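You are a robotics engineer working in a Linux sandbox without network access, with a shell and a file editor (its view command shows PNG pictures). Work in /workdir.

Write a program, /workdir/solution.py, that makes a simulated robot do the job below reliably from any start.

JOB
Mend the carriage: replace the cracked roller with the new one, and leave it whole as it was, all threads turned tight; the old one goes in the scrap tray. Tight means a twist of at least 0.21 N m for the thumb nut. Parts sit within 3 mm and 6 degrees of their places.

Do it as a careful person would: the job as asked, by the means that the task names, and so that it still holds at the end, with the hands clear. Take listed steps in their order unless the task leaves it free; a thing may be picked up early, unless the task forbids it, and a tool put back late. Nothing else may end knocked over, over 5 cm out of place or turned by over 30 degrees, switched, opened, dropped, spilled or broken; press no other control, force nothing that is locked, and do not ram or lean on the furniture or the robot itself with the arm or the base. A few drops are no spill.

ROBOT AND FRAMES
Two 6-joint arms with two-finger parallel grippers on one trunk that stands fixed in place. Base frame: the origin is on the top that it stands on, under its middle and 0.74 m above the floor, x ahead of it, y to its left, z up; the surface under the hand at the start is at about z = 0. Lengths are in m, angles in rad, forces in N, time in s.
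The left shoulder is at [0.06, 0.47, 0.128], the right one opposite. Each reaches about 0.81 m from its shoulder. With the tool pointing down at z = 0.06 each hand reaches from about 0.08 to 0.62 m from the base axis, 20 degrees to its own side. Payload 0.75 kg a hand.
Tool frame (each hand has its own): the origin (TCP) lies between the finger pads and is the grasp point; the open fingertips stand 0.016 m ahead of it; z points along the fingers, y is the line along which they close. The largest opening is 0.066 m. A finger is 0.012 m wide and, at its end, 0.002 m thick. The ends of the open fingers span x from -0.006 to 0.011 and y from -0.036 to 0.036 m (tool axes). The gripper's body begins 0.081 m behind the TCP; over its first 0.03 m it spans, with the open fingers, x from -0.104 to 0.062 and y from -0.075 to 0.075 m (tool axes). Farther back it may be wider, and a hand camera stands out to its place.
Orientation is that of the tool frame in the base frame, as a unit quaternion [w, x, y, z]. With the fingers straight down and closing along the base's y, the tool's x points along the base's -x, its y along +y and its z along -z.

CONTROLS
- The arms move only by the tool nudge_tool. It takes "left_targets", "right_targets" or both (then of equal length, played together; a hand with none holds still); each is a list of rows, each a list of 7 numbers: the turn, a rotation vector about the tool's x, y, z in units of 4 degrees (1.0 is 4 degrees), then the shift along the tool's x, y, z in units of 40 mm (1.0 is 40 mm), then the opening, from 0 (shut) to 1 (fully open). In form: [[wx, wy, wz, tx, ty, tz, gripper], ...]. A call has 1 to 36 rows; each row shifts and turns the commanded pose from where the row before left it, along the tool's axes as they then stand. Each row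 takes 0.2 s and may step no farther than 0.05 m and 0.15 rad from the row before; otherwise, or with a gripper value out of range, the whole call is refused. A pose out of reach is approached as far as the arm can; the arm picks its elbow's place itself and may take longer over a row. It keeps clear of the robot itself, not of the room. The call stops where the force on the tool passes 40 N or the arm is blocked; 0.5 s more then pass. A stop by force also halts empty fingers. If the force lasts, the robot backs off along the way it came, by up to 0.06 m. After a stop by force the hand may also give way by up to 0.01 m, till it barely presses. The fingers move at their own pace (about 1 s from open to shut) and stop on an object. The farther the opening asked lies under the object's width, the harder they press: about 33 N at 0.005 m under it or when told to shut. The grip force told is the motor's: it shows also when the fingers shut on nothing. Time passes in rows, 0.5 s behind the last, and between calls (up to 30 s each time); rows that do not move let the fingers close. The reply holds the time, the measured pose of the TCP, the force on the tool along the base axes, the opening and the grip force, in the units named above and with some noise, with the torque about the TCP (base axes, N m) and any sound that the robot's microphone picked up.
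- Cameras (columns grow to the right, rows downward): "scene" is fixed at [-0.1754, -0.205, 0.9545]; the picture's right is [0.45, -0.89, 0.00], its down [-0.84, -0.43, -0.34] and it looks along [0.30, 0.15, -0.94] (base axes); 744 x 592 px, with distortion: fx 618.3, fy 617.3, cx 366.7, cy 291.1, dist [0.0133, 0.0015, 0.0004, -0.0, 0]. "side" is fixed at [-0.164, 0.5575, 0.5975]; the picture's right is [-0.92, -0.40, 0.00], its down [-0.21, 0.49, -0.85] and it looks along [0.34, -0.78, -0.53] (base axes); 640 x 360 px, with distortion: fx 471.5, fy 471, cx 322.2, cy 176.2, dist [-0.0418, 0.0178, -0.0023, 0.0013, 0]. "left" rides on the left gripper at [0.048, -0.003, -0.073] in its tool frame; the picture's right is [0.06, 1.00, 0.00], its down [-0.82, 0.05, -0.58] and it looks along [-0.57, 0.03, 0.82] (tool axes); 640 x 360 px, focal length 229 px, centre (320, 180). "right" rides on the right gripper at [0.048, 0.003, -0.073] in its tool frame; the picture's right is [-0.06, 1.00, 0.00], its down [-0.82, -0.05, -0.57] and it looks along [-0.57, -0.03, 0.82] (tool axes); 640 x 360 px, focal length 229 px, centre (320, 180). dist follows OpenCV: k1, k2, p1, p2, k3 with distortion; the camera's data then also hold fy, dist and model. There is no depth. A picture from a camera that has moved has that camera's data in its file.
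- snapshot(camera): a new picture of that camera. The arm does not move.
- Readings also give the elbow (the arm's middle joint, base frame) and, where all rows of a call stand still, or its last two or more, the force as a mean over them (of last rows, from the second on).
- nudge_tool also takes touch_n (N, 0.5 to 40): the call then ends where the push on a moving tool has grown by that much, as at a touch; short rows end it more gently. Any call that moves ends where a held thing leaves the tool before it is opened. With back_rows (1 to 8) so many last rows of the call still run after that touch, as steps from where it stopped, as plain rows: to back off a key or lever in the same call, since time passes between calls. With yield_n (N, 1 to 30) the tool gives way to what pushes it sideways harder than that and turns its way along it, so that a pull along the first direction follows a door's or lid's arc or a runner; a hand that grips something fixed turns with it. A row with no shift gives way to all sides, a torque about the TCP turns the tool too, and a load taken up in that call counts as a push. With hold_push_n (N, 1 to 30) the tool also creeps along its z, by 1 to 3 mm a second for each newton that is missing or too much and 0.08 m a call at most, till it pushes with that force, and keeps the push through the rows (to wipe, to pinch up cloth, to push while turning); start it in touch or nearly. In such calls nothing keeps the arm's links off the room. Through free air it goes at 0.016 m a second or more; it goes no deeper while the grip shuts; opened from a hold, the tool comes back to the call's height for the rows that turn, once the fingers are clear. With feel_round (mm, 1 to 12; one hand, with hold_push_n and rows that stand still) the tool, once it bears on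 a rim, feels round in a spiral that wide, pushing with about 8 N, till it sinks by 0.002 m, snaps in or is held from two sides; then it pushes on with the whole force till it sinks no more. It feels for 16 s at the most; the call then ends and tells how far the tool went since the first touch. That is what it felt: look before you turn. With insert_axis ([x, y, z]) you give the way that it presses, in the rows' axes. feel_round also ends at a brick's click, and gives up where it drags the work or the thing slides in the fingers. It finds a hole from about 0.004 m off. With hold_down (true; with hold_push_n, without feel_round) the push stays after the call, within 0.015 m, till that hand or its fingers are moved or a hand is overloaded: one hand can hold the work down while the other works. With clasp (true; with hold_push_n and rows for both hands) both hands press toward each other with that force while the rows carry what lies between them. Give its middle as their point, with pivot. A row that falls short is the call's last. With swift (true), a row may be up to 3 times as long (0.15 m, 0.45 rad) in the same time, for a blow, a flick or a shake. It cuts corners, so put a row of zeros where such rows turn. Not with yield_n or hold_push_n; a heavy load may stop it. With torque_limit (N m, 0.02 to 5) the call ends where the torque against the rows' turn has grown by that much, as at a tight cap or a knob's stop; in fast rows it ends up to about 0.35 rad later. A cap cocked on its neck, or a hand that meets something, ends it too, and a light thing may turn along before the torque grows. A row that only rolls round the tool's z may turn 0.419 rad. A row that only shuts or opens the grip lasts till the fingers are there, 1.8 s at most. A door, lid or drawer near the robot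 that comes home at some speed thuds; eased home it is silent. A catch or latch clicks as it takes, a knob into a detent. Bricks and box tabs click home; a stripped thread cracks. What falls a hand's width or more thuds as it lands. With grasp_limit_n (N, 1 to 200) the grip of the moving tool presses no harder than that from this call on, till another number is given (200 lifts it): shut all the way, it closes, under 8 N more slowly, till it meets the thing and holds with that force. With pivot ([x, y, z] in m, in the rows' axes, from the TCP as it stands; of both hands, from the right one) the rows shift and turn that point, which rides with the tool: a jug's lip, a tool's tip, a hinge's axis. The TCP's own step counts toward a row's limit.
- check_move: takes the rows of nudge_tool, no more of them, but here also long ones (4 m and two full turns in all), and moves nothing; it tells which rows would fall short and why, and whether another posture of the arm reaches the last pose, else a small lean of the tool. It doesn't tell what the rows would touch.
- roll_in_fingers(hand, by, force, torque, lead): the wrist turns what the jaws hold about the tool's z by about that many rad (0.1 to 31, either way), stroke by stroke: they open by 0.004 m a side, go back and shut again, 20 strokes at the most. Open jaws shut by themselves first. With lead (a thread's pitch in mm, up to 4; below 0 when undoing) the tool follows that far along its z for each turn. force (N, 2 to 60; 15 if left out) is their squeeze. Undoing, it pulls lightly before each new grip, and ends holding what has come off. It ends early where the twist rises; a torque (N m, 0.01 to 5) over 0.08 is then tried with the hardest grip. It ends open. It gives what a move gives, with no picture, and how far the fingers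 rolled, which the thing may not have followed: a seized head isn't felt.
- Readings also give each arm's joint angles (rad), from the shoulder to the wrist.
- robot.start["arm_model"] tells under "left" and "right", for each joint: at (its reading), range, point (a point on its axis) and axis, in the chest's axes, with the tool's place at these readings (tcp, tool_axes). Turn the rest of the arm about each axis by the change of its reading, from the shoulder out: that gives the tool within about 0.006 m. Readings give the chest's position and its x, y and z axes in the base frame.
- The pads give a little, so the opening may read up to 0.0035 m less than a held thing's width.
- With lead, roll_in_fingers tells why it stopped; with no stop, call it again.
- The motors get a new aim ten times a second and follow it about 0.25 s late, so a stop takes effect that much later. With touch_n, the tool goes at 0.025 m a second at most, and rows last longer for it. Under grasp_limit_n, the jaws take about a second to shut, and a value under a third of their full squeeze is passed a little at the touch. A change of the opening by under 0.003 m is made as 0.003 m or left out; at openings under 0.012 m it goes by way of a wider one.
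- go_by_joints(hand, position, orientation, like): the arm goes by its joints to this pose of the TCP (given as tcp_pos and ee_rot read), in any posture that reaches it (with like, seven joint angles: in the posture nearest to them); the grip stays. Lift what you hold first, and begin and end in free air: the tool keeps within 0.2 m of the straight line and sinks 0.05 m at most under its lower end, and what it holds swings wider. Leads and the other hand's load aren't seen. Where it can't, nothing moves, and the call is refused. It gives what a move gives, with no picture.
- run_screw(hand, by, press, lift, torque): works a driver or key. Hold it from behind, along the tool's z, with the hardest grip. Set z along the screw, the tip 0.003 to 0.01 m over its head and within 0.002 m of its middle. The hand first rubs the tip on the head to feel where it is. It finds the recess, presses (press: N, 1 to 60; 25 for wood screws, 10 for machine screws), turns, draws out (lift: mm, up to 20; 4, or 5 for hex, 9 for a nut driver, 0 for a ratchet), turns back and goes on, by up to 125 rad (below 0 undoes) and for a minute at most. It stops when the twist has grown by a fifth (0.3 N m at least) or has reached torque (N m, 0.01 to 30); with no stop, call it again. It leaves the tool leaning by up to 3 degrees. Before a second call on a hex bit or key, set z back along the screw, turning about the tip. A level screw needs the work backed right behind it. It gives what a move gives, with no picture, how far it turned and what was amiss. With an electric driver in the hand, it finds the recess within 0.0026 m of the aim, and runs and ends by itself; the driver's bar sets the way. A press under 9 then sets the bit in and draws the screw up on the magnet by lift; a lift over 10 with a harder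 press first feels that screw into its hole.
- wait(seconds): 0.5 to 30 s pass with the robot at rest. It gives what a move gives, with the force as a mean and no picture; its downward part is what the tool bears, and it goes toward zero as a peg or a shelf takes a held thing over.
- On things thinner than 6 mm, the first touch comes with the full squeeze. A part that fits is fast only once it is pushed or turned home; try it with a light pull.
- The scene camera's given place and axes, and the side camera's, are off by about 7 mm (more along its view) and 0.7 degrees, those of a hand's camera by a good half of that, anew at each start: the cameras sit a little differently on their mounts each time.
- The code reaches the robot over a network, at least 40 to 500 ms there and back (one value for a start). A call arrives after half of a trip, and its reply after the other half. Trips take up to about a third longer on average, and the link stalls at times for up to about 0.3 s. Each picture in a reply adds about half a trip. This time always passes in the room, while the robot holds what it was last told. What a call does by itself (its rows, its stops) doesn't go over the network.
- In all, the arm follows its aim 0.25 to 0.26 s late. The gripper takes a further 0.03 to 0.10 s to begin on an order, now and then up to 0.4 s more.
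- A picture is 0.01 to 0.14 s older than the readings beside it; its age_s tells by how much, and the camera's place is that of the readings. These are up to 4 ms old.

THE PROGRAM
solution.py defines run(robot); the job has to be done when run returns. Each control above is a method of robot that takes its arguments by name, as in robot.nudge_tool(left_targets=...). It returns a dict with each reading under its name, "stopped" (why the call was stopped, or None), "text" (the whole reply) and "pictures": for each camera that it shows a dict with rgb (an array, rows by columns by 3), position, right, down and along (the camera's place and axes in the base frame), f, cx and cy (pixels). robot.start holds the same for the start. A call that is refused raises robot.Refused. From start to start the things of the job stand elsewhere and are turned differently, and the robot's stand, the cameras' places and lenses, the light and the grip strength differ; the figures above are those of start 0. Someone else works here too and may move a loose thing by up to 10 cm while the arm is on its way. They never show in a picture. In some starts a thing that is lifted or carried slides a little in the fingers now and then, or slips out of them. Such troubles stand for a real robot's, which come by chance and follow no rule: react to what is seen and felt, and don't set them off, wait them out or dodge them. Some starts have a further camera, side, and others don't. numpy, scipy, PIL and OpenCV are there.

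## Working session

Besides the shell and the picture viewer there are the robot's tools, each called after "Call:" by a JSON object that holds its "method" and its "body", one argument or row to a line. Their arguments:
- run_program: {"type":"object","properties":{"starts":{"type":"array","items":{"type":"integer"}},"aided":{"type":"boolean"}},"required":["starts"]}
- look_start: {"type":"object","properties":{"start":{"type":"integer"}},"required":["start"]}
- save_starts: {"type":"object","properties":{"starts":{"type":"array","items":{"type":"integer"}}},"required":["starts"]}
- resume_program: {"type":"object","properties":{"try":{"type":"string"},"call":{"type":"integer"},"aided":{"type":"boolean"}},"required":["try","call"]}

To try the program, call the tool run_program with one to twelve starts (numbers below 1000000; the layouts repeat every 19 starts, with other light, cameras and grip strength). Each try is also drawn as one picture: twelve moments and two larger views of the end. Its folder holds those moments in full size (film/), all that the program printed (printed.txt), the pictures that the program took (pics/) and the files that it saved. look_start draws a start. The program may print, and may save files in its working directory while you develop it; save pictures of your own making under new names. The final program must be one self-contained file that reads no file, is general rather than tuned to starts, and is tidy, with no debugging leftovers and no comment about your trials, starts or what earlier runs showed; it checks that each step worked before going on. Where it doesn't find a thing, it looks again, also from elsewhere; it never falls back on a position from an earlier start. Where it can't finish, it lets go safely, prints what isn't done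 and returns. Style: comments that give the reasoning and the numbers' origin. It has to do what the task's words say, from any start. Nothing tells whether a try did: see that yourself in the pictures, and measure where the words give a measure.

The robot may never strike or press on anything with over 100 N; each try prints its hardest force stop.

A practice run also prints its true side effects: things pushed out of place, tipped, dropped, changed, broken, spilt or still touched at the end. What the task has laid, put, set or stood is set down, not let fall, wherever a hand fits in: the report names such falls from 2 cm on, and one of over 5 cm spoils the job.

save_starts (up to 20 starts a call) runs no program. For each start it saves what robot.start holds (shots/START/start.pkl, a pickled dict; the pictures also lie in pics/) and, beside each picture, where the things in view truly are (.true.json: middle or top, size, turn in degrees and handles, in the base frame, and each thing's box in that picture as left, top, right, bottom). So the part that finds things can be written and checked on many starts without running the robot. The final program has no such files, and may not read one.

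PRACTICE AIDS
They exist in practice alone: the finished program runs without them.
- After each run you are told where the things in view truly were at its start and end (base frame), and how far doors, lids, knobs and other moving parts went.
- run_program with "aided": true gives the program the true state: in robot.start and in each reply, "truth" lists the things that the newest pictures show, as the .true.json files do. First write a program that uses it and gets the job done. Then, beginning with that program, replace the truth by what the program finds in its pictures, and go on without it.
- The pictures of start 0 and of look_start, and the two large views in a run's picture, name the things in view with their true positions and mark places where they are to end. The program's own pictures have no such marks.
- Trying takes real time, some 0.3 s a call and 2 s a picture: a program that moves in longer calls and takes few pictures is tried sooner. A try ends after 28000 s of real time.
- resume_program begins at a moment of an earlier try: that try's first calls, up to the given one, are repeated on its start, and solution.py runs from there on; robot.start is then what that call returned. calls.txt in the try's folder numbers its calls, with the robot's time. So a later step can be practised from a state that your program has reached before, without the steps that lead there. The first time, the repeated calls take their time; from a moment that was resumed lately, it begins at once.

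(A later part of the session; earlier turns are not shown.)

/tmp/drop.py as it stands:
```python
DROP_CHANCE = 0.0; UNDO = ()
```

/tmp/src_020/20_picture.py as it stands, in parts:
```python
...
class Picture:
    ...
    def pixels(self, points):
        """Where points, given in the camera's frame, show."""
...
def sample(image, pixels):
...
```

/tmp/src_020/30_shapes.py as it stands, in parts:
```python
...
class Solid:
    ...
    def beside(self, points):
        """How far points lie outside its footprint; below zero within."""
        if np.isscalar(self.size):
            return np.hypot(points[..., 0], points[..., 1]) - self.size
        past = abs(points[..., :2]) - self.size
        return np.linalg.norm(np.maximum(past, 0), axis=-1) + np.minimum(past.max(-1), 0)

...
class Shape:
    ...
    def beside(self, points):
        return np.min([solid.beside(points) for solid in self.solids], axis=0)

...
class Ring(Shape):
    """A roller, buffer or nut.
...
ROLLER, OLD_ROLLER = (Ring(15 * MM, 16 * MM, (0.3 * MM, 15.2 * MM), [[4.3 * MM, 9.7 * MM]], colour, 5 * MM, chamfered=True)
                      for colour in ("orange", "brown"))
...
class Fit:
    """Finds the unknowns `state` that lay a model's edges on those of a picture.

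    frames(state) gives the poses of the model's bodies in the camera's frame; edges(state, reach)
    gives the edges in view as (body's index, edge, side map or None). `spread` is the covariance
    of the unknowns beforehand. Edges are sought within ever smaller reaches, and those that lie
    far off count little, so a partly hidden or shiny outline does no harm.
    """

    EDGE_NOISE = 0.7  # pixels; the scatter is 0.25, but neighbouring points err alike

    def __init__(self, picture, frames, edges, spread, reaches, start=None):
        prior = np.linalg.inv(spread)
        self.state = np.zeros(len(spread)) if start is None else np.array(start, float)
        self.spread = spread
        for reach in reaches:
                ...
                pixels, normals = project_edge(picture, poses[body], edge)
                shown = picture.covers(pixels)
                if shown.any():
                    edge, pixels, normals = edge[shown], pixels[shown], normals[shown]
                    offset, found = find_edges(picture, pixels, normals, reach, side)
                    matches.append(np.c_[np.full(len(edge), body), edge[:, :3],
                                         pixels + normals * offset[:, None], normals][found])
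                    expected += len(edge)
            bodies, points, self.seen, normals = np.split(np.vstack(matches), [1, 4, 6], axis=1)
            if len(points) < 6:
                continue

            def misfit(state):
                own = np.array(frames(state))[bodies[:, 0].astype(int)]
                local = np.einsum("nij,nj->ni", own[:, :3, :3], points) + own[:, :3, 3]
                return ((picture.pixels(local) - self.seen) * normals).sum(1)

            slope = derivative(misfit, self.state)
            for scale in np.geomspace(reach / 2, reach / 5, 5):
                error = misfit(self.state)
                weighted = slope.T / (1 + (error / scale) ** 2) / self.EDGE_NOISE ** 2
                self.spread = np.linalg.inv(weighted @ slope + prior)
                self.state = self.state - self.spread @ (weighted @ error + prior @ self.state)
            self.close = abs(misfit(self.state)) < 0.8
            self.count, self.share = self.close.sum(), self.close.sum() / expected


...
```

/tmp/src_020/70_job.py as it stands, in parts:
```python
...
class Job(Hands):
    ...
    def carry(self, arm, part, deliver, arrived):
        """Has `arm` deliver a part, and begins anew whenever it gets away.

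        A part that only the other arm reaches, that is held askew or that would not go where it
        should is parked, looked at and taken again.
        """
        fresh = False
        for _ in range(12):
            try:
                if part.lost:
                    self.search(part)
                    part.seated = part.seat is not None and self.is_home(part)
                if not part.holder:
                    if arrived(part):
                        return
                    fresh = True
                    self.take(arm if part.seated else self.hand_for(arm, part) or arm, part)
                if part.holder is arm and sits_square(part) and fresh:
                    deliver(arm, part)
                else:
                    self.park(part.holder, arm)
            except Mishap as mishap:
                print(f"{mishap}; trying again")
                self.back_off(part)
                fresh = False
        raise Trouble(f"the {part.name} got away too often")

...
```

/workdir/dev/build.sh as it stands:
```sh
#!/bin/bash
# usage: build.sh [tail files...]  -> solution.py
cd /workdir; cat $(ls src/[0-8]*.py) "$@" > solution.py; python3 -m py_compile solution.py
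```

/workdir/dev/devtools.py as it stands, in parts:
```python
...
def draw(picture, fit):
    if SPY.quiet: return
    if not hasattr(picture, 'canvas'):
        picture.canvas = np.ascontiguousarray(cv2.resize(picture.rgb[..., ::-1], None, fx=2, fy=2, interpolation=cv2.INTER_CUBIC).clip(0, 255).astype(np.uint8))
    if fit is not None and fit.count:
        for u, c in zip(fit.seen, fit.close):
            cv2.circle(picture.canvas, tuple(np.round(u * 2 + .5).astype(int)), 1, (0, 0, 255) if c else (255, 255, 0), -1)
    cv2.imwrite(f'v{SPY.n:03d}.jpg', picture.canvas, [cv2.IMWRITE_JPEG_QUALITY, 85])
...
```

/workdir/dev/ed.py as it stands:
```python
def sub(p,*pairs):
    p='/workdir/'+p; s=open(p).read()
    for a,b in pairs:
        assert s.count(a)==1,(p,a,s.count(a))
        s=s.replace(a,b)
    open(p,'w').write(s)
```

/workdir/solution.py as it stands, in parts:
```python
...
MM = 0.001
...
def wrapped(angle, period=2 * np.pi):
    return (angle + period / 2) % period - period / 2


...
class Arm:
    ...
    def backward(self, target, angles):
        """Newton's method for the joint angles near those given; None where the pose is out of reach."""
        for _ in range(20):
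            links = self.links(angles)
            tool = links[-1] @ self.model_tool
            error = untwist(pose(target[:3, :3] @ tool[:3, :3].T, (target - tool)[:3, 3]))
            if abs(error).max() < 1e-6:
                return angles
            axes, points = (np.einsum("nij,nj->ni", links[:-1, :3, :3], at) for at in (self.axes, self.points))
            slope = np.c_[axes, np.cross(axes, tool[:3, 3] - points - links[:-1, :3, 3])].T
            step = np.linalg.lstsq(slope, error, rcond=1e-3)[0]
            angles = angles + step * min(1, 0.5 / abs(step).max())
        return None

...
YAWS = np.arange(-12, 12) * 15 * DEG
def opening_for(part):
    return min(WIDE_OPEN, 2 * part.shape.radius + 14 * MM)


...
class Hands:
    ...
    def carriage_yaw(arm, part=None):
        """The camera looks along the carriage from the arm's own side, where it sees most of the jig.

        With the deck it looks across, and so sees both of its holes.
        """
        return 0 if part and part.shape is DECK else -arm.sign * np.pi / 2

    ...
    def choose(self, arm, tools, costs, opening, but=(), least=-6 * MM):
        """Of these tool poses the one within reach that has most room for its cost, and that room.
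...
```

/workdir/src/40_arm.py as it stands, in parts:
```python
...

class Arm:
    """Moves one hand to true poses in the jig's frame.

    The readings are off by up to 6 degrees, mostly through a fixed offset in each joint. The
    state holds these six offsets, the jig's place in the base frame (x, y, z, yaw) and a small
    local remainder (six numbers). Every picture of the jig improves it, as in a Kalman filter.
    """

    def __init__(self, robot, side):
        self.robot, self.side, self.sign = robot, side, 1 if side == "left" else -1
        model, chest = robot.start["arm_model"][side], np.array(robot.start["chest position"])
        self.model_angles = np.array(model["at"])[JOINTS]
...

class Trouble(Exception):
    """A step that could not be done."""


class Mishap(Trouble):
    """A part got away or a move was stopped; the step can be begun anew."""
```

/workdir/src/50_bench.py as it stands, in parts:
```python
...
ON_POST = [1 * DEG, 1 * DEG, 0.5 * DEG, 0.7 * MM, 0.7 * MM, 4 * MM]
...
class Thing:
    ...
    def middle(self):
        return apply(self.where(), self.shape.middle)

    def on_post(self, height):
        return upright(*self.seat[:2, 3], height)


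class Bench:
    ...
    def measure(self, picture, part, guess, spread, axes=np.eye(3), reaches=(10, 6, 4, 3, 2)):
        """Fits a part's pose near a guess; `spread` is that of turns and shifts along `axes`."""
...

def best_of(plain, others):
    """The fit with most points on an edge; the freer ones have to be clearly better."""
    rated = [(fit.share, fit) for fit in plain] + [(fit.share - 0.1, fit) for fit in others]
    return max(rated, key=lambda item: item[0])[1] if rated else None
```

```bash
cd /workdir && cp solution.py /tmp/sol_new.py && cat $(ls /tmp/src_020/[0-8]*.py) dev/devtools.py /tmp/drop.py > solution.py && python3 dev/evalc.py deck 2>&1 | tail -5; cp /tmp/sol_new.py solution.py; cat dev/evalc.py | head -40
```

```text
deck 1 290 NOT FOUND 16 [47. 85. 32.]
deck 9 241 loose tilt 1/7 [ 0.1  0.1 -2.1] d 209 [-72.  95.  11.] 
deck bad 2 of 147 held err med [-0.2  0.1 -0.6  0.3] p90 [0.7 0.8 1.3 0.5] 104s
"""Re-runs locate / measure_load on stored cases and prints those that differ from the truth."""
import sys; sys.path.insert(0,'/workdir/dev')
from cases import *
import time
for kind in sys.argv[1:]:
    K=pickle.load(open(f'/tmp/{kind}cases.pkl','rb')); bad=0; errs=[]; t0=time.time()
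    for c in K:
        b,part,p=setup(c); p0,t=c['true']
        if c['held']: b.measure_load(p,part); ok=True
        elif len(c['args'])==1: continue
        else: ok=b.locate(p,part,*c['args'])
        mid=p0+part.shape.middle; vis=p.covers(p.pixels(apply(inverse(p.camera),mid)),10) and sample(p.hidden,p.pixels(apply(inverse(p.camera),mid[None])))[0]<0.5
        if not ok:
            if vis: print(kind,c['run'][9:],c['n'],'NOT FOUND',t['tilt'],mid*1000); bad+=1
            continue
        e=(part.middle()-mid)*1000; tl=np.degrees(tilt_of(part.where())); tt=t['tilt']
        if not part.shape.boss: tl,tt=min(tl,180-tl),min(tt,180-tt)
        if c['held']: errs.append(np.r_[e,abs(tl-tt)])
        if abs(tl-tt)>6 or np.linalg.norm(e)>(3 if c['held'] else 6):
            print(kind,c['run'][9:],c['n'],'held' if c['held'] else 'loose',f'tilt {tl:.0f}/{tt}',e,f'd {np.linalg.norm(p.camera[:3,3]-mid)*1000:.0f}',mid*1000,'' if vis else 'unseen'); bad+=1
    errs=np.array(errs); print(kind,'bad',bad,'of',len(K),'held err med',np.median(errs,0),'p90',np.percentile(abs(errs),90,axis=0),f'{time.time()-t0:.0f}s')
```

```bash
cd /workdir && (time FUZZ=0.8 SEED=3 python3 dev/fake.py 5 7 17 0) 2>&1 | tail -20
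```

```text
5 3 DONE call 489  []
7 3 DONE call 473  []
17 3 DONE call 520  []
0 3 DONE call 429  []

real	1m35.806s
user	1m36.657s
sys	0m0.773s
```

```bash
cd /workdir && dev/build.sh && awk 'length>120 {print FILENAME":"FNR": "length": "$0}' src/*.py; python3 -m pyflakes solution.py 2>&1 | head; python3 -m pycodestyle --max-line-length=120 solution.py 2>&1 | head; for f in src/*.py; do echo "$f: $(tail -c 40 $f | od -c | tail -3 | head -2 | tr -s ' ' | tr '\n' ' ')"; done; python3 - <<'EOF'
import ast,collections
src=open('/workdir/solution.py').read(); t=ast.parse(src)
names=collections.Counter(); 
for n in ast.walk(t):
    if isinstance(n,ast.Name) and isinstance(n.ctx,ast.Load): names[n.id]+=1
    if isinstance(n,ast.Attribute) and isinstance(n.ctx,ast.Load): names[n.attr]+=1
for n in ast.walk(t):
    if isinstance(n,(ast.FunctionDef,ast.ClassDef)) and not names[n.name] and n.name!='__init__': print('unused def',n.name)
    if isinstance(n,ast.Name) and isinstance(n.ctx,ast.Store) and not names[n.id]: print('unused name',n.id,n.lineno)
    if isinstance(n,ast.Attribute) and isinstance(n.ctx,ast.Store) and not names[n.attr]: print('unused attr',n.attr,n.lineno)
    if isinstance(n,ast.FunctionDef):
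        used={m.id for m in ast.walk(n) if isinstance(m,ast.Name) and isinstance(m.ctx,ast.Load)}
        for a in n.args.args:
            if a.arg not in used and a.arg!='self': print('unused arg',n.name,a.arg)
        for m in ast.walk(n):
            if isinstance(m,ast.Name) and isinstance(m.ctx,ast.Store) and m.id not in used and m.id!='_': print('unused local',n.name,m.id)
EOF
```

```text
src/30_shapes.py:116: 124:         return np.min([np.maximum(solid.beside(points), np.maximum(points[..., 2] - solid.top, solid.foot - points[..., 2]))
src/30_shapes.py:241: 123: ROLLER, OLD_ROLLER = (Ring(15 * MM, 16 * MM, (0.3 * MM, 15.2 * MM), [[4.3 * MM, 9.7 * MM]], colour, 5 * MM, chamfered=True)
src/30_shapes.py:281: 121:     """Points of the fingers, their carriers, the gripper's body and the wrist, too close for the mast to fit between."""
src/40_arm.py:201: 125:         if np.linalg.norm(change[3:]) < 1.1 * step and np.linalg.norm(change[:3]) < 0.105 and abs(goal - start).max() < 0.25:
src/50_bench.py:217: 122:         return best_of([self.measure(picture, part, part.on_post(z), ON_POST, reaches=(4, 3, 3, 2)) for z in heights], [])
src/50_bench.py:231: 121:             score = np.minimum(np.linalg.norm(sample(picture.logs, within) - sample(picture.logs, without), axis=2), 0.6)
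src/50_bench.py:232: 121:             score += np.clip(sample(side, within) - sample(side, without), -1, 1) * (np.arange(len(edge)) < len(outline))
src/50_bench.py:258: 122:         middles = np.vstack([middle + ray * share + beside for share in np.clip((heights - middle[2]) / ray[2], -1, 0.6)])
src/70_job.py:130: 122:                 tool, _ = self.choose(arm, tools, 2 * MM * abs(wrapped(YAWS - self.carriage_yaw(arm))), opening_for(part))
python3.13: No module named pyflakes
python3.13: No module named pycodestyle
src/05_head.py: 0000020 p a r t i n q u e s t i o 0000040 n . \n " " " \n \n 
src/10_geometry.py: 0000020 e s h a p e ( - 1 , l e n ( a 0000040 x e s ) ) \n \n \n 
src/20_picture.py: 0000020 e t , s t r e n g t h . m a x 0000040 ( 1 ) > 0 \n 
src/30_shapes.py: 0000020 l s ) ) . s u m ( 1 ) . a r g m 0000040 a x ( ) ] \n \n \n 
src/35_plan.py: 0000020 a c e , b e s t / s h a p 0000040 e . s h a r e \n 
src/40_arm.py: 0000020 c a n b e b e g u n a n e 0000040 w . " " " \n \n \n 
src/50_bench.py: 0000020 1 ] i f r a t e d e l s e 0000040 N o n e \n \n \n 
src/60_hands.py: 0000020 [ 2 , 3 ] ) , s t e p = 3  0000040 * M M ) \n \n \n 
src/70_job.py: 0000020 p r i n t ( t r o 0000040 u b l e ) \n \n \n 
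src/80_run.py: 0000020 e s i n t h e s c r a p  0000040 t r a y . " ) \n 
unused name _ 85
unused name _ 677
unused name _ 1206
unused name _ 1521
unused name _ 1641
unused name _ 1685
unused name _ 1735
unused name _ 1840
unused name _ 1858
unused name _ 1018
unused name _ 1520
unused name _ 1642
unused name _ 1785
unused name _ 1470
unused name _ 1158
unused name _ 1528
unused name _ 1612
unused name _ 1790
```

```bash
cd /workdir && python3 - <<'EOF'
import sys; sys.path.insert(0,'dev')
from ed import sub
sub('src/30_shapes.py',
("""        return np.min([np.maximum(solid.beside(points), np.maximum(points[..., 2] - solid.top, solid.foot - points[..., 2]))
                       for solid in self.solids], axis=0)
""","""        z = points[..., 2]
        return np.min([np.maximum(solid.beside(points), np.maximum(z - solid.top, solid.foot - z))
                       for solid in self.solids], axis=0)
"""),
("""ROLLER, OLD_ROLLER = (Ring(15 * MM, 16 * MM, (0.3 * MM, 15.2 * MM), [[4.3 * MM, 9.7 * MM]], colour, 5 * MM, chamfered=True)
                      for colour in ("orange", "brown"))
""","""ROLLER, OLD_ROLLER = (
    Ring(15 * MM, 16 * MM, (0.3 * MM, 15.2 * MM), [[4.3 * MM, 9.7 * MM]], colour, 5 * MM, chamfered=True)
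    for colour in ("orange", "brown"))
"""),
('''"""Points of the fingers, their carriers, the gripper's body and the wrist, too close for the mast to fit between."""''',
 '''"""Points of the fingers, their carriers, the gripper's body and the wrist; the mast fits between none."""'''),
("bodies, points, self.seen, normals =","bodies, points, seen, normals ="),
("(picture.pixels(local) - self.seen)","(picture.pixels(local) - seen)"),
("""            self.close = abs(misfit(self.state)) < 0.8
            self.count, self.share = self.close.sum(), self.close.sum() / expected
""","""            self.count = (abs(misfit(self.state)) < 0.8).sum()
            self.share = self.count / expected
"""),
("""    far off count little, so a partly hidden or shiny outline does no harm.
""","""    far off count little, so a partly hidden or shiny outline does no harm. `count` is how many
    points end up on an edge of the picture, and `share` is their share of those in view.
"""))
sub('src/40_arm.py',
("""        if np.linalg.norm(change[3:]) < 1.1 * step and np.linalg.norm(change[:3]) < 0.105 and abs(goal - start).max() < 0.25:
""","""        turn, shift = np.linalg.norm(change.reshape(2, 3), axis=1)
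        if shift < 1.1 * step and turn < 0.105 and abs(goal - start).max() < 0.25:
"""),
('''

class Trouble(Exception):
    """A step that could not be done."""


class Mishap(Trouble):
    """A part got away or a move was stopped; the step can be begun anew."""
''',''),
('''

class Arm:
''','''

class Trouble(Exception):
    """A step that could not be done."""


class Mishap(Trouble):
    """A part got away or a move was stopped; the step can be begun anew."""


class Arm:
'''))
sub('src/50_bench.py',
("""        return best_of([self.measure(picture, part, part.on_post(z), ON_POST, reaches=(4, 3, 3, 2)) for z in heights], [])
""","""        return best_of([self.measure(picture, part, part.on_post(z), ON_POST, reaches=(4, 3, 3, 2)) for z in heights])
"""),
("def best_of(plain, others):","def best_of(plain, others=()):"),
("""            score = np.minimum(np.linalg.norm(sample(picture.logs, within) - sample(picture.logs, without), axis=2), 0.6)
            score += np.clip(sample(side, within) - sample(side, without), -1, 1) * (np.arange(len(edge)) < len(outline))
""","""            contrast = np.linalg.norm(sample(picture.logs, within) - sample(picture.logs, without), axis=2)
            drop = np.clip(sample(side, within) - sample(side, without), -1, 1)
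            score = np.minimum(contrast, 0.6) + drop * (np.arange(len(edge)) < len(outline))
"""),
("""        middles = np.vstack([middle + ray * share + beside for share in np.clip((heights - middle[2]) / ray[2], -1, 0.6)])
""","""        shares = np.clip((heights - middle[2]) / ray[2], -1, 0.6)
        middles = np.vstack([middle + ray * share + beside for share in shares])
"""))
sub('src/70_job.py',
("""                tool, _ = self.choose(arm, tools, 2 * MM * abs(wrapped(YAWS - self.carriage_yaw(arm))), opening_for(part))
""","""                costs = 2 * MM * abs(wrapped(YAWS - self.carriage_yaw(arm)))
                tool, _ = self.choose(arm, tools, costs, opening_for(part))
"""))
for f in ('src/20_picture.py','src/35_plan.py'):
    s=open(f).read().rstrip('\n')+'\n\n\n'; open(f,'w').write(s)
sub('dev/devtools.py',("    if fit is not None and fit.count:\n","    if False:\n"))
EOF
dev/build.sh && awk 'length>120' solution.py; grep -n -B3 "^# -----" solution.py | cut -c1-110
```

```text
19-DEG = np.pi / 180
20-
21-
22:# ---------------------------------------------------------------- rigid poses (4 x 4 matrices)
--
95-    return np.stack(np.meshgrid(*axes, indexing="ij"), -1).reshape(-1, len(axes))
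96-
97-
98:# ---------------------------------------------------------------- pictures
--
205-    return offset, strength.max(1) > 0
206-
207-
208:# ---------------------------------------------------------------- shapes and their edges
--
513-    return cv2.dilate(mask, np.ones((7, 7), np.uint8)).astype(np.float32)
514-
515-
516:# ---------------------------------------------------------------- fitting edges to a picture
--
578-    return candidates[(drop * picture.covers(pixels)).sum(1).argmax()]
579-
580-
581:# ---------------------------------------------------------------- finding things from afar
--
627-        return place, best / shape.share
628-
629-
630:# ---------------------------------------------------------------- one arm
--
928-        self.play([self.angles] * 2, relax=True)
929-
930-
931:# ---------------------------------------------------------------- the things on the bench
--
1303-    return max(rated, key=lambda item: item[0])[1] if rated else None
1304-
1305-
1306:# ---------------------------------------------------------------- getting about, taking and putting
--
1668-            arm.move(raised(arm.tool, depth - 1.5 * MM - part.where()[2, 3]), step=3 * MM)
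1669-
1670-
1671:# ---------------------------------------------------------------- the job
```

```bash
cd /workdir && ls runs/020_start169 | grep -v "^v" ; sed -n 205,219p runs/020_start169/log.txt | cut -c1-200; grep -n -E "46[0-9]\.|47[0-9]\." runs/020_start169/calls.txt | head -20 | cut -c1-150; echo; grep -n -E "force|TAKE|trying" runs/020_start157/log.txt | grep -B3 -A2 -i "force" | cut -c1-200 | head -30
```

```text
calls.txt
cases.pkl
film
film.png
log.txt
pics
printed.txt
replies.pkl
solution.py
[251 459s]     look left [-0.1 71.8 96.1] tilt [-0.1 -0.2] yaw -90.0 | ok 112 0.88 innov 0.07 [ 0.1 -0.  -0.1] chassis [ 0.3 -0.6] 0.03
[251 459s]       held left thumb nut [ 0.  70.7 76.6] tilt [-0.3 -0.1] yaw 0.1 hand [-1.1  0.1 19.5] [-0.   0.2]  shares [0.88] true [ 0. 71. 76.] tilt 0 yaw 60.0
[251 459s] SET_DOWN left [-25.7 173.4   0. ] tilt [0. 0.] yaw -0.9 -1.3255
[252 463s]    ! nudge_tool {} -> INJECTED DROP of left thumb nut row 5/12 {}
the left thumb nut slipped out of the fingers; trying again
[254 467s] SEARCH left thumb nut
[257 470s]     look left [-18.3 134.7 130.8] tilt [-0.   0.7] yaw -90.1 | ok 229 0.89 innov 0.06 [ 0.1 -0.3  0.4] chassis [ 0.4 -0.2] -0.03
[257 470s]     spot left thumb nut [-138.  116.    0.] tilt [0. 0.] yaw -0.0 1.59 
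[257 470s]       locate left thumb nut True [-139.7  115.1   16. ] tilt [-0.  0.] yaw -179.7 T 180 shares [0.14 0.09 0.15 0.14 0.72 0.96] true [-140.  115.    0.] tilt 180 yaw -54.0
[257 470s]     best grip left [-148.5  120.1   18.1] tilt [-40.3  23. ] yaw -29.7 1.4
[257 470s]     best grip right None -1000.0
[257 470s]     best grip left [-148.5  120.1   18.1] tilt [-40.3  23. ] yaw -29.7 1.4
[257 470s]     best grip right None -1000.0
[257 470s] TAKE left left thumb nut
[257 470s]     best grip left [-148.5  120.1   18.1] tilt [-40.3  23. ] yaw -29.7 1.4
253:253 461.9 s nudge_tool
254:254 463.3 s nudge_tool
255:255 465.0 s nudge_tool
256:256 466.8 s nudge_tool
257:257 468.6 s nudge_tool
258:258 469.9 s nudge_tool
259:259 470.0 s snapshot
260:260 478.1 s nudge_tool

144:[180 386s] TAKE left left thumb nut
154:the left thumb nut slipped out of the fingers; trying again
163:[194 411s] TAKE left left thumb nut
174:[209 442s]    ! nudge_tool {} -> stopped in row 2 (left hand): the force on the tool passed its limit at 44 N (the readings are from after the stop); the commanded pose is now the measured one {}
175:the left arm was stopped: stopped in row 2 (left hand): the force on the tool passed its limit at 44 N (the readings are from after the stop); the commanded pose is now the measured one; trying ag
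178:[211 445s] TAKE left left thumb nut
189:[225 472s]    ! nudge_tool {} -> stopped in row 2 (left hand): the force on the tool passed its limit at 44 N (the readings are from after the stop); the commanded pose is now the measured one {}
190:the left arm was stopped: stopped in row 2 (left hand): the force on the tool passed its limit at 44 N (the readings are from after the stop); the commanded pose is now the measured one; trying ag
193:[227 475s] TAKE left left thumb nut
210:[244 506s] TAKE left left buffer
```

```bash
cd /workdir && sed -n 150,176p runs/020_start157/log.txt | cut -c1-170; grep -n -E " (40[0-9]|41[0-9])\.[0-9] s" runs/020_start157/calls.txt; printf "DROP_CHANCE = 0.0; UNDO = ()\nREPLAY = ('/workdir/runs/020_start169/replies.pkl', 257)\n" > /tmp/drop.py; dev/build.sh dev/devtools.py /tmp/drop.py; ls runs | grep -v "_start" | head; ls runs | grep -i resum | tail -3
```

```text
[188 397s]     look left [-1.6 72.5 97.3] tilt [-0.  -0.5] yaw -90.2 | ok 111 0.90 innov 0.06 [-0.1  0.   0. ] chassis [ 0.  -0.4] 0.34
[188 397s]       held left thumb nut [-1.4 71.5 77.1] tilt [-0.2 -0. ] yaw 0.0 hand [-1.2  0.2 20.1] [-0.5  0.2]  shares [0.97] true [-1. 71. 77.] tilt 0 yaw 201.0
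[188 397s] SET_DOWN left [-13.1 184.5   0.3] tilt [0. 0.] yaw -0.2 -2.8839
[189 402s]    ! nudge_tool {} -> INJECTED DROP of left thumb nut row 6/17 {}
the left thumb nut slipped out of the fingers; trying again
[191 406s] SEARCH left thumb nut
[194 411s]     look left [ -6.7 128.2 130. ] tilt [-0.  0.] yaw -89.8 | ok 234 0.84 innov 0.05 [0.2 0.2 0.2] chassis [ 0.1 -0. ] 0.25
[194 411s]     spot left thumb nut [-21.4 111.4   0. ] tilt [0. 0.] yaw -0.0 1.36 
[194 411s]       locate left thumb nut True [-20.5 111.    0. ] tilt [0.  0.2] yaw -0.1 T 0 shares [0.18 0.2  0.25 0.29 0.81 0.46 0.63 0.42 0.78 0.48 0.63 0.44 0.63 0.46 
[194 411s]     best grip left [-21.5 114.9  20.2] tilt [-4.5 17.3] yaw -75.1 0.4
[194 411s]     best grip right [-21.9 109.7  20.4] tilt [-6.3 -6.1] yaw -135.1 -0.7
[194 411s]     best grip left [-21.5 114.9  20.2] tilt [-4.5 17.3] yaw -75.1 0.4
[194 411s]     best grip right [-21.9 109.7  20.4] tilt [-6.3 -6.1] yaw -135.1 -0.7
[194 411s] TAKE left left thumb nut
[194 411s]     best grip left [-21.5 114.9  20.2] tilt [-4.5 17.3] yaw -75.1 0.4
[197 420s]     look left [-27.  126.6  56.1] tilt [-4.5 16.9] yaw -74.6 | ok 187 0.91 innov 0.23 [ 0.2 -0.2 -0.1] chassis [-0.1  0.3] 0.24
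[197 420s]     spot left thumb nut [-18.3 107.3   0. ] tilt [0. 0.] yaw -0.0 1.31 
[197 420s]       locate left thumb nut True [-20.4 111.    0.3] tilt [-0.5  2.1] yaw 105.7 T 2 shares [0.36 0.32 0.32 0.2  0.84 0.52 0.51 0.43 0.72 0.72 0.53 0.37 0.97 0.
[197 420s]     best grip left [-20.6 111.8  20.8] tilt [-0.5  2.1] yaw -44.3 0.3
[200 427s]     look left [-19.8 112.1  61.8] tilt [-0.9  2.4] yaw -44.4 | ok 64 0.90 innov 0.05 [ 0.1 -0.  -0.4] chassis [-0.2  0.1] 0.15
[200 427s]     spot left thumb nut [-18.3 109.5   0. ] tilt [0. 0.] yaw -0.0 1.34 
[200 427s]       locate left thumb nut True [-20.4 111.1   0.1] tilt [-0.3  0.4] yaw 0.3 T 0 shares [0.09 0.14 0.2  0.3  0.88 0.49] true [-21. 111.   0.] tilt 3 yaw 169.0
[200 427s]     best grip left [-22.5 114.5  20.2] tilt [-9.2 15.7] yaw -59.7 0.6
[201 430s]     settle True in 0 off [-0.8 -0.3  1.1] tilt [-9.1 16. ]
[209 442s]    ! nudge_tool {} -> stopped in row 2 (left hand): the force on the tool passed its limit at 44 N (the readings are from after the stop); the commanded pose i
the left arm was stopped: stopped in row 2 (left hand): the force on the tool passed its limit at 44 N (the readings are from after the stop); the commanded pose is now t
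[211 445s]     best grip left [-21.5 114.9  20.2] tilt [-4.9 17.5] yaw -74.7 0.6
190:190 400.5 s nudge_tool
191:191 402.2 s nudge_tool
192:192 404.1 s nudge_tool
193:193 406.2 s nudge_tool
194:194 409.2 s nudge_tool
195:195 410.7 s nudge_tool
196:196 411.1 s snapshot
197:197 417.7 s nudge_tool
198:198 419.6 s nudge_tool
```

Call:
{"method": "resume_program", "body": {
  "try": "020_start169",
  "call": 259,
  "aided": true
}}

```text
start 169: the program ran to its end; ended at 1409 s after 529 calls; force stops 0; side effects: none; picture: runs/021_start169/film.png
truly, at the start (base frame, m): roller middle [0.116, 0.0, 0.026], turned -90.0 degrees; roller middle [0.164, 0.0, 0.026], turned -90.0 degrees; roller middle [0.112, -0.251, 0.008], turned -39.0 degrees; roller middle [0.164, -0.08, 0.026], turned -90.0 degrees; cup deck middle [0.14, -0.04, 0.044], turned -90.0 degrees; rubber buffer middle [0.14, 0.03, 0.05], turned -90.0 degrees; rubber buffer middle [0.14, -0.11, 0.05], turned -90.0 degrees; thumb nut middle [0.14, 0.03, 0.065], turned -90.0 degrees; thumb nut middle [0.14, -0.11, 0.065], turned -90.0 degrees; cracked roller middle [0.116, -0.08, 0.026], turned -90.0 degrees; w scrap top [0.243, -0.29, 0.004], turned -113.0 degrees; scrap tray middle [0.243, -0.29, 0.013], turned -113.0 degrees; leaflet middle [0.417, 0.077, 0.133], turned -85.0 degrees
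truly, at the end (base frame, m): roller middle [0.116, 0.0, 0.026], turned -92.0 degrees; roller middle [0.164, 0.0, 0.026], turned -91.0 degrees; roller middle [0.116, -0.08, 0.026], turned -42.0 degrees; roller middle [0.164, -0.08, 0.026], turned -90.0 degrees; cup deck middle [0.14, -0.04, 0.044], turned -90.0 degrees; rubber buffer middle [0.141, 0.029, 0.05], turned -91.0 degrees; rubber buffer middle [0.139, -0.11, 0.05], turned -91.0 degrees; thumb nut middle [0.14, 0.03, 0.065], turned 53.0 degrees; thumb nut middle [0.14, -0.11, 0.065], turned 22.0 degrees; cracked roller middle [0.245, -0.29, 0.012], turned -29.0 degrees; w scrap top [0.243, -0.29, 0.004], turned -113.0 degrees; scrap tray middle [0.243, -0.29, 0.013], turned -113.0 degrees; leaflet middle [0.417, 0.077, 0.133], turned -85.0 degrees; carriage chassis middle [0.14, -0.04, 0.035], turned -90.0 degrees; green measure body middle [0.23, -0.825, 0.048], turned -102.0 degrees
DONE call 786 sim 1409.1 real 1534 cpu 75
```

```bash
cd /workdir && grep -E "trying|TAKE|SEARCH|SET_DOWN" runs/021_start169/log.txt | cut -c1-150 | sed -n 1,24p; printf "DROP_CHANCE = 0.0; UNDO = ()\nREPLAY = ('/workdir/runs/020_start157/replies.pkl', 194)\ndef main(spy):\n    f = JOB.put_aside\n    def g(arm, part):\n        if part is JOB.bench.buffers[1]: raise Trouble('enough')\n        f(arm, part)\n    JOB.put_aside = g; JOB.mend()\n" > /tmp/drop.py; dev/build.sh dev/devtools.py /tmp/drop.py
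```

```text
the right thumb nut slipped out of the fingers; trying again
the right thumb nut slipped out of the fingers; trying again
the left thumb nut slipped out of the fingers; trying again
[257 470s] TAKE left left thumb nut
the left arm was stopped: left hand out of reach, approached as far as the arm can; trying again
[263 498s] TAKE left left thumb nut
the left arm was stopped: left hand out of reach, approached as far as the arm can; trying again
[269 514s] TAKE left left thumb nut
the left arm was stopped: left hand out of reach, approached as far as the arm can; trying again
[272 523s] TAKE left left thumb nut
the left arm was stopped: left hand out of reach, approached as far as the arm can; trying again
[275 534s] TAKE left left thumb nut
the left arm was stopped: left hand out of reach, approached as far as the arm can; trying again
[284 554s] TAKE left left thumb nut
the left arm was stopped: left hand out of reach, approached as far as the arm can; trying again
[290 565s] TAKE left left thumb nut
the left arm was stopped: left hand out of reach, approached as far as the arm can; trying again
[298 583s] TAKE left left thumb nut
[306 600s] SET_DOWN left [-25.7 173.4   0. ] tilt [0. 0.] yaw -0.9 -0.0165
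the left thumb nut slipped out of the fingers; trying again
[309 607s] SEARCH left thumb nut
[315 620s] TAKE left left buffer
[323 638s] SET_DOWN left [-25.7 173.4   0. ] tilt [0. 0.] yaw -0.9 -1.3255
[331 651s] TAKE left deck
```

Call:
{"method": "resume_program", "body": {
  "try": "020_start157",
  "call": 196,
  "aided": true
}}

```text
start 157: the program ran to its end; ended at 468 s after 22 calls; force stops 0; side effects: none; picture: runs/022_start157/film.png
truly, at the start (base frame, m): roller middle [0.166, 0.05, 0.026], turned -90.0 degrees; roller middle [0.214, 0.05, 0.026], turned -90.0 degrees; roller middle [0.173, -0.246, 0.008], turned -166.0 degrees; roller middle [0.214, -0.03, 0.026], turned -90.0 degrees; cup deck middle [0.19, 0.01, 0.044], turned -90.0 degrees; rubber buffer middle [0.19, 0.08, 0.05], turned -90.0 degrees; rubber buffer middle [0.19, -0.06, 0.05], turned -90.0 degrees; thumb nut middle [0.19, 0.08, 0.065], turned -90.0 degrees; thumb nut middle [0.19, -0.06, 0.065], turned -90.0 degrees; cracked roller middle [0.166, -0.03, 0.026], turned -90.0 degrees; w scrap top [0.256, -0.372, 0.004], turned -90.0 degrees; leaflet middle [0.389, -0.004, 0.133], turned -79.0 degrees; carriage chassis middle [0.19, 0.01, 0.035], turned -90.0 degrees; scrap tray middle [0.256, -0.372, 0.013], turned -90.0 degrees
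truly, at the end (base frame, m): roller middle [0.166, 0.05, 0.026], turned -90.0 degrees; roller middle [0.214, 0.05, 0.026], turned -90.0 degrees; roller middle [0.173, -0.246, 0.008], turned -166.0 degrees; roller middle [0.214, -0.03, 0.026], turned -90.0 degrees; cup deck middle [0.19, 0.01, 0.044], turned -90.0 degrees; rubber buffer middle [0.19, 0.08, 0.05], turned -90.0 degrees; rubber buffer middle [0.22, -0.194, 0.007], turned -90.0 degrees; thumb nut middle [0.177, 0.194, 0.008], turned 64.0 degrees; thumb nut middle [0.161, -0.165, 0.008], turned -83.0 degrees; cracked roller middle [0.166, -0.03, 0.026], turned -90.0 degrees; w scrap top [0.256, -0.372, 0.004], turned -90.0 degrees; scrap tray middle [0.256, -0.372, 0.013], turned -90.0 degrees; green measure body middle [0.28, -0.775, 0.048], turned -102.0 degrees; short sight glass middle [0.155, -0.81, 0.018], turned 90.0 degrees
FAILED Trouble('enough') in taking off the left thumb nut and buffer call 216 sim 468.0 real 96 cpu 20
```

```bash
cd /workdir && python3 - <<'EOF'
import sys; sys.path.insert(0,'dev')
from ed import sub
sub('src/70_job.py',("        for _ in range(12):\n","        for _ in range(20):\n"))
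EOF
dev/build.sh && cp solution.py /tmp/final_v1.py && tail -12 solution.py && grep -n -i -E "open\(|pickle|imwrite|truth|trial|start [0-9]|run [0-9]" solution.py
```

```text
                print(trouble)


def run(robot):
    job = Job(robot)
    try:
        job.mend()
    except Exception as trouble:  # whatever it is, no part may stay in a hand
        print(f"Not done: {job.step}, and all that follows; {trouble}.")
        job.give_up()
    else:
        print("The carriage is mended, and the cracked roller lies in the scrap tray.")
```

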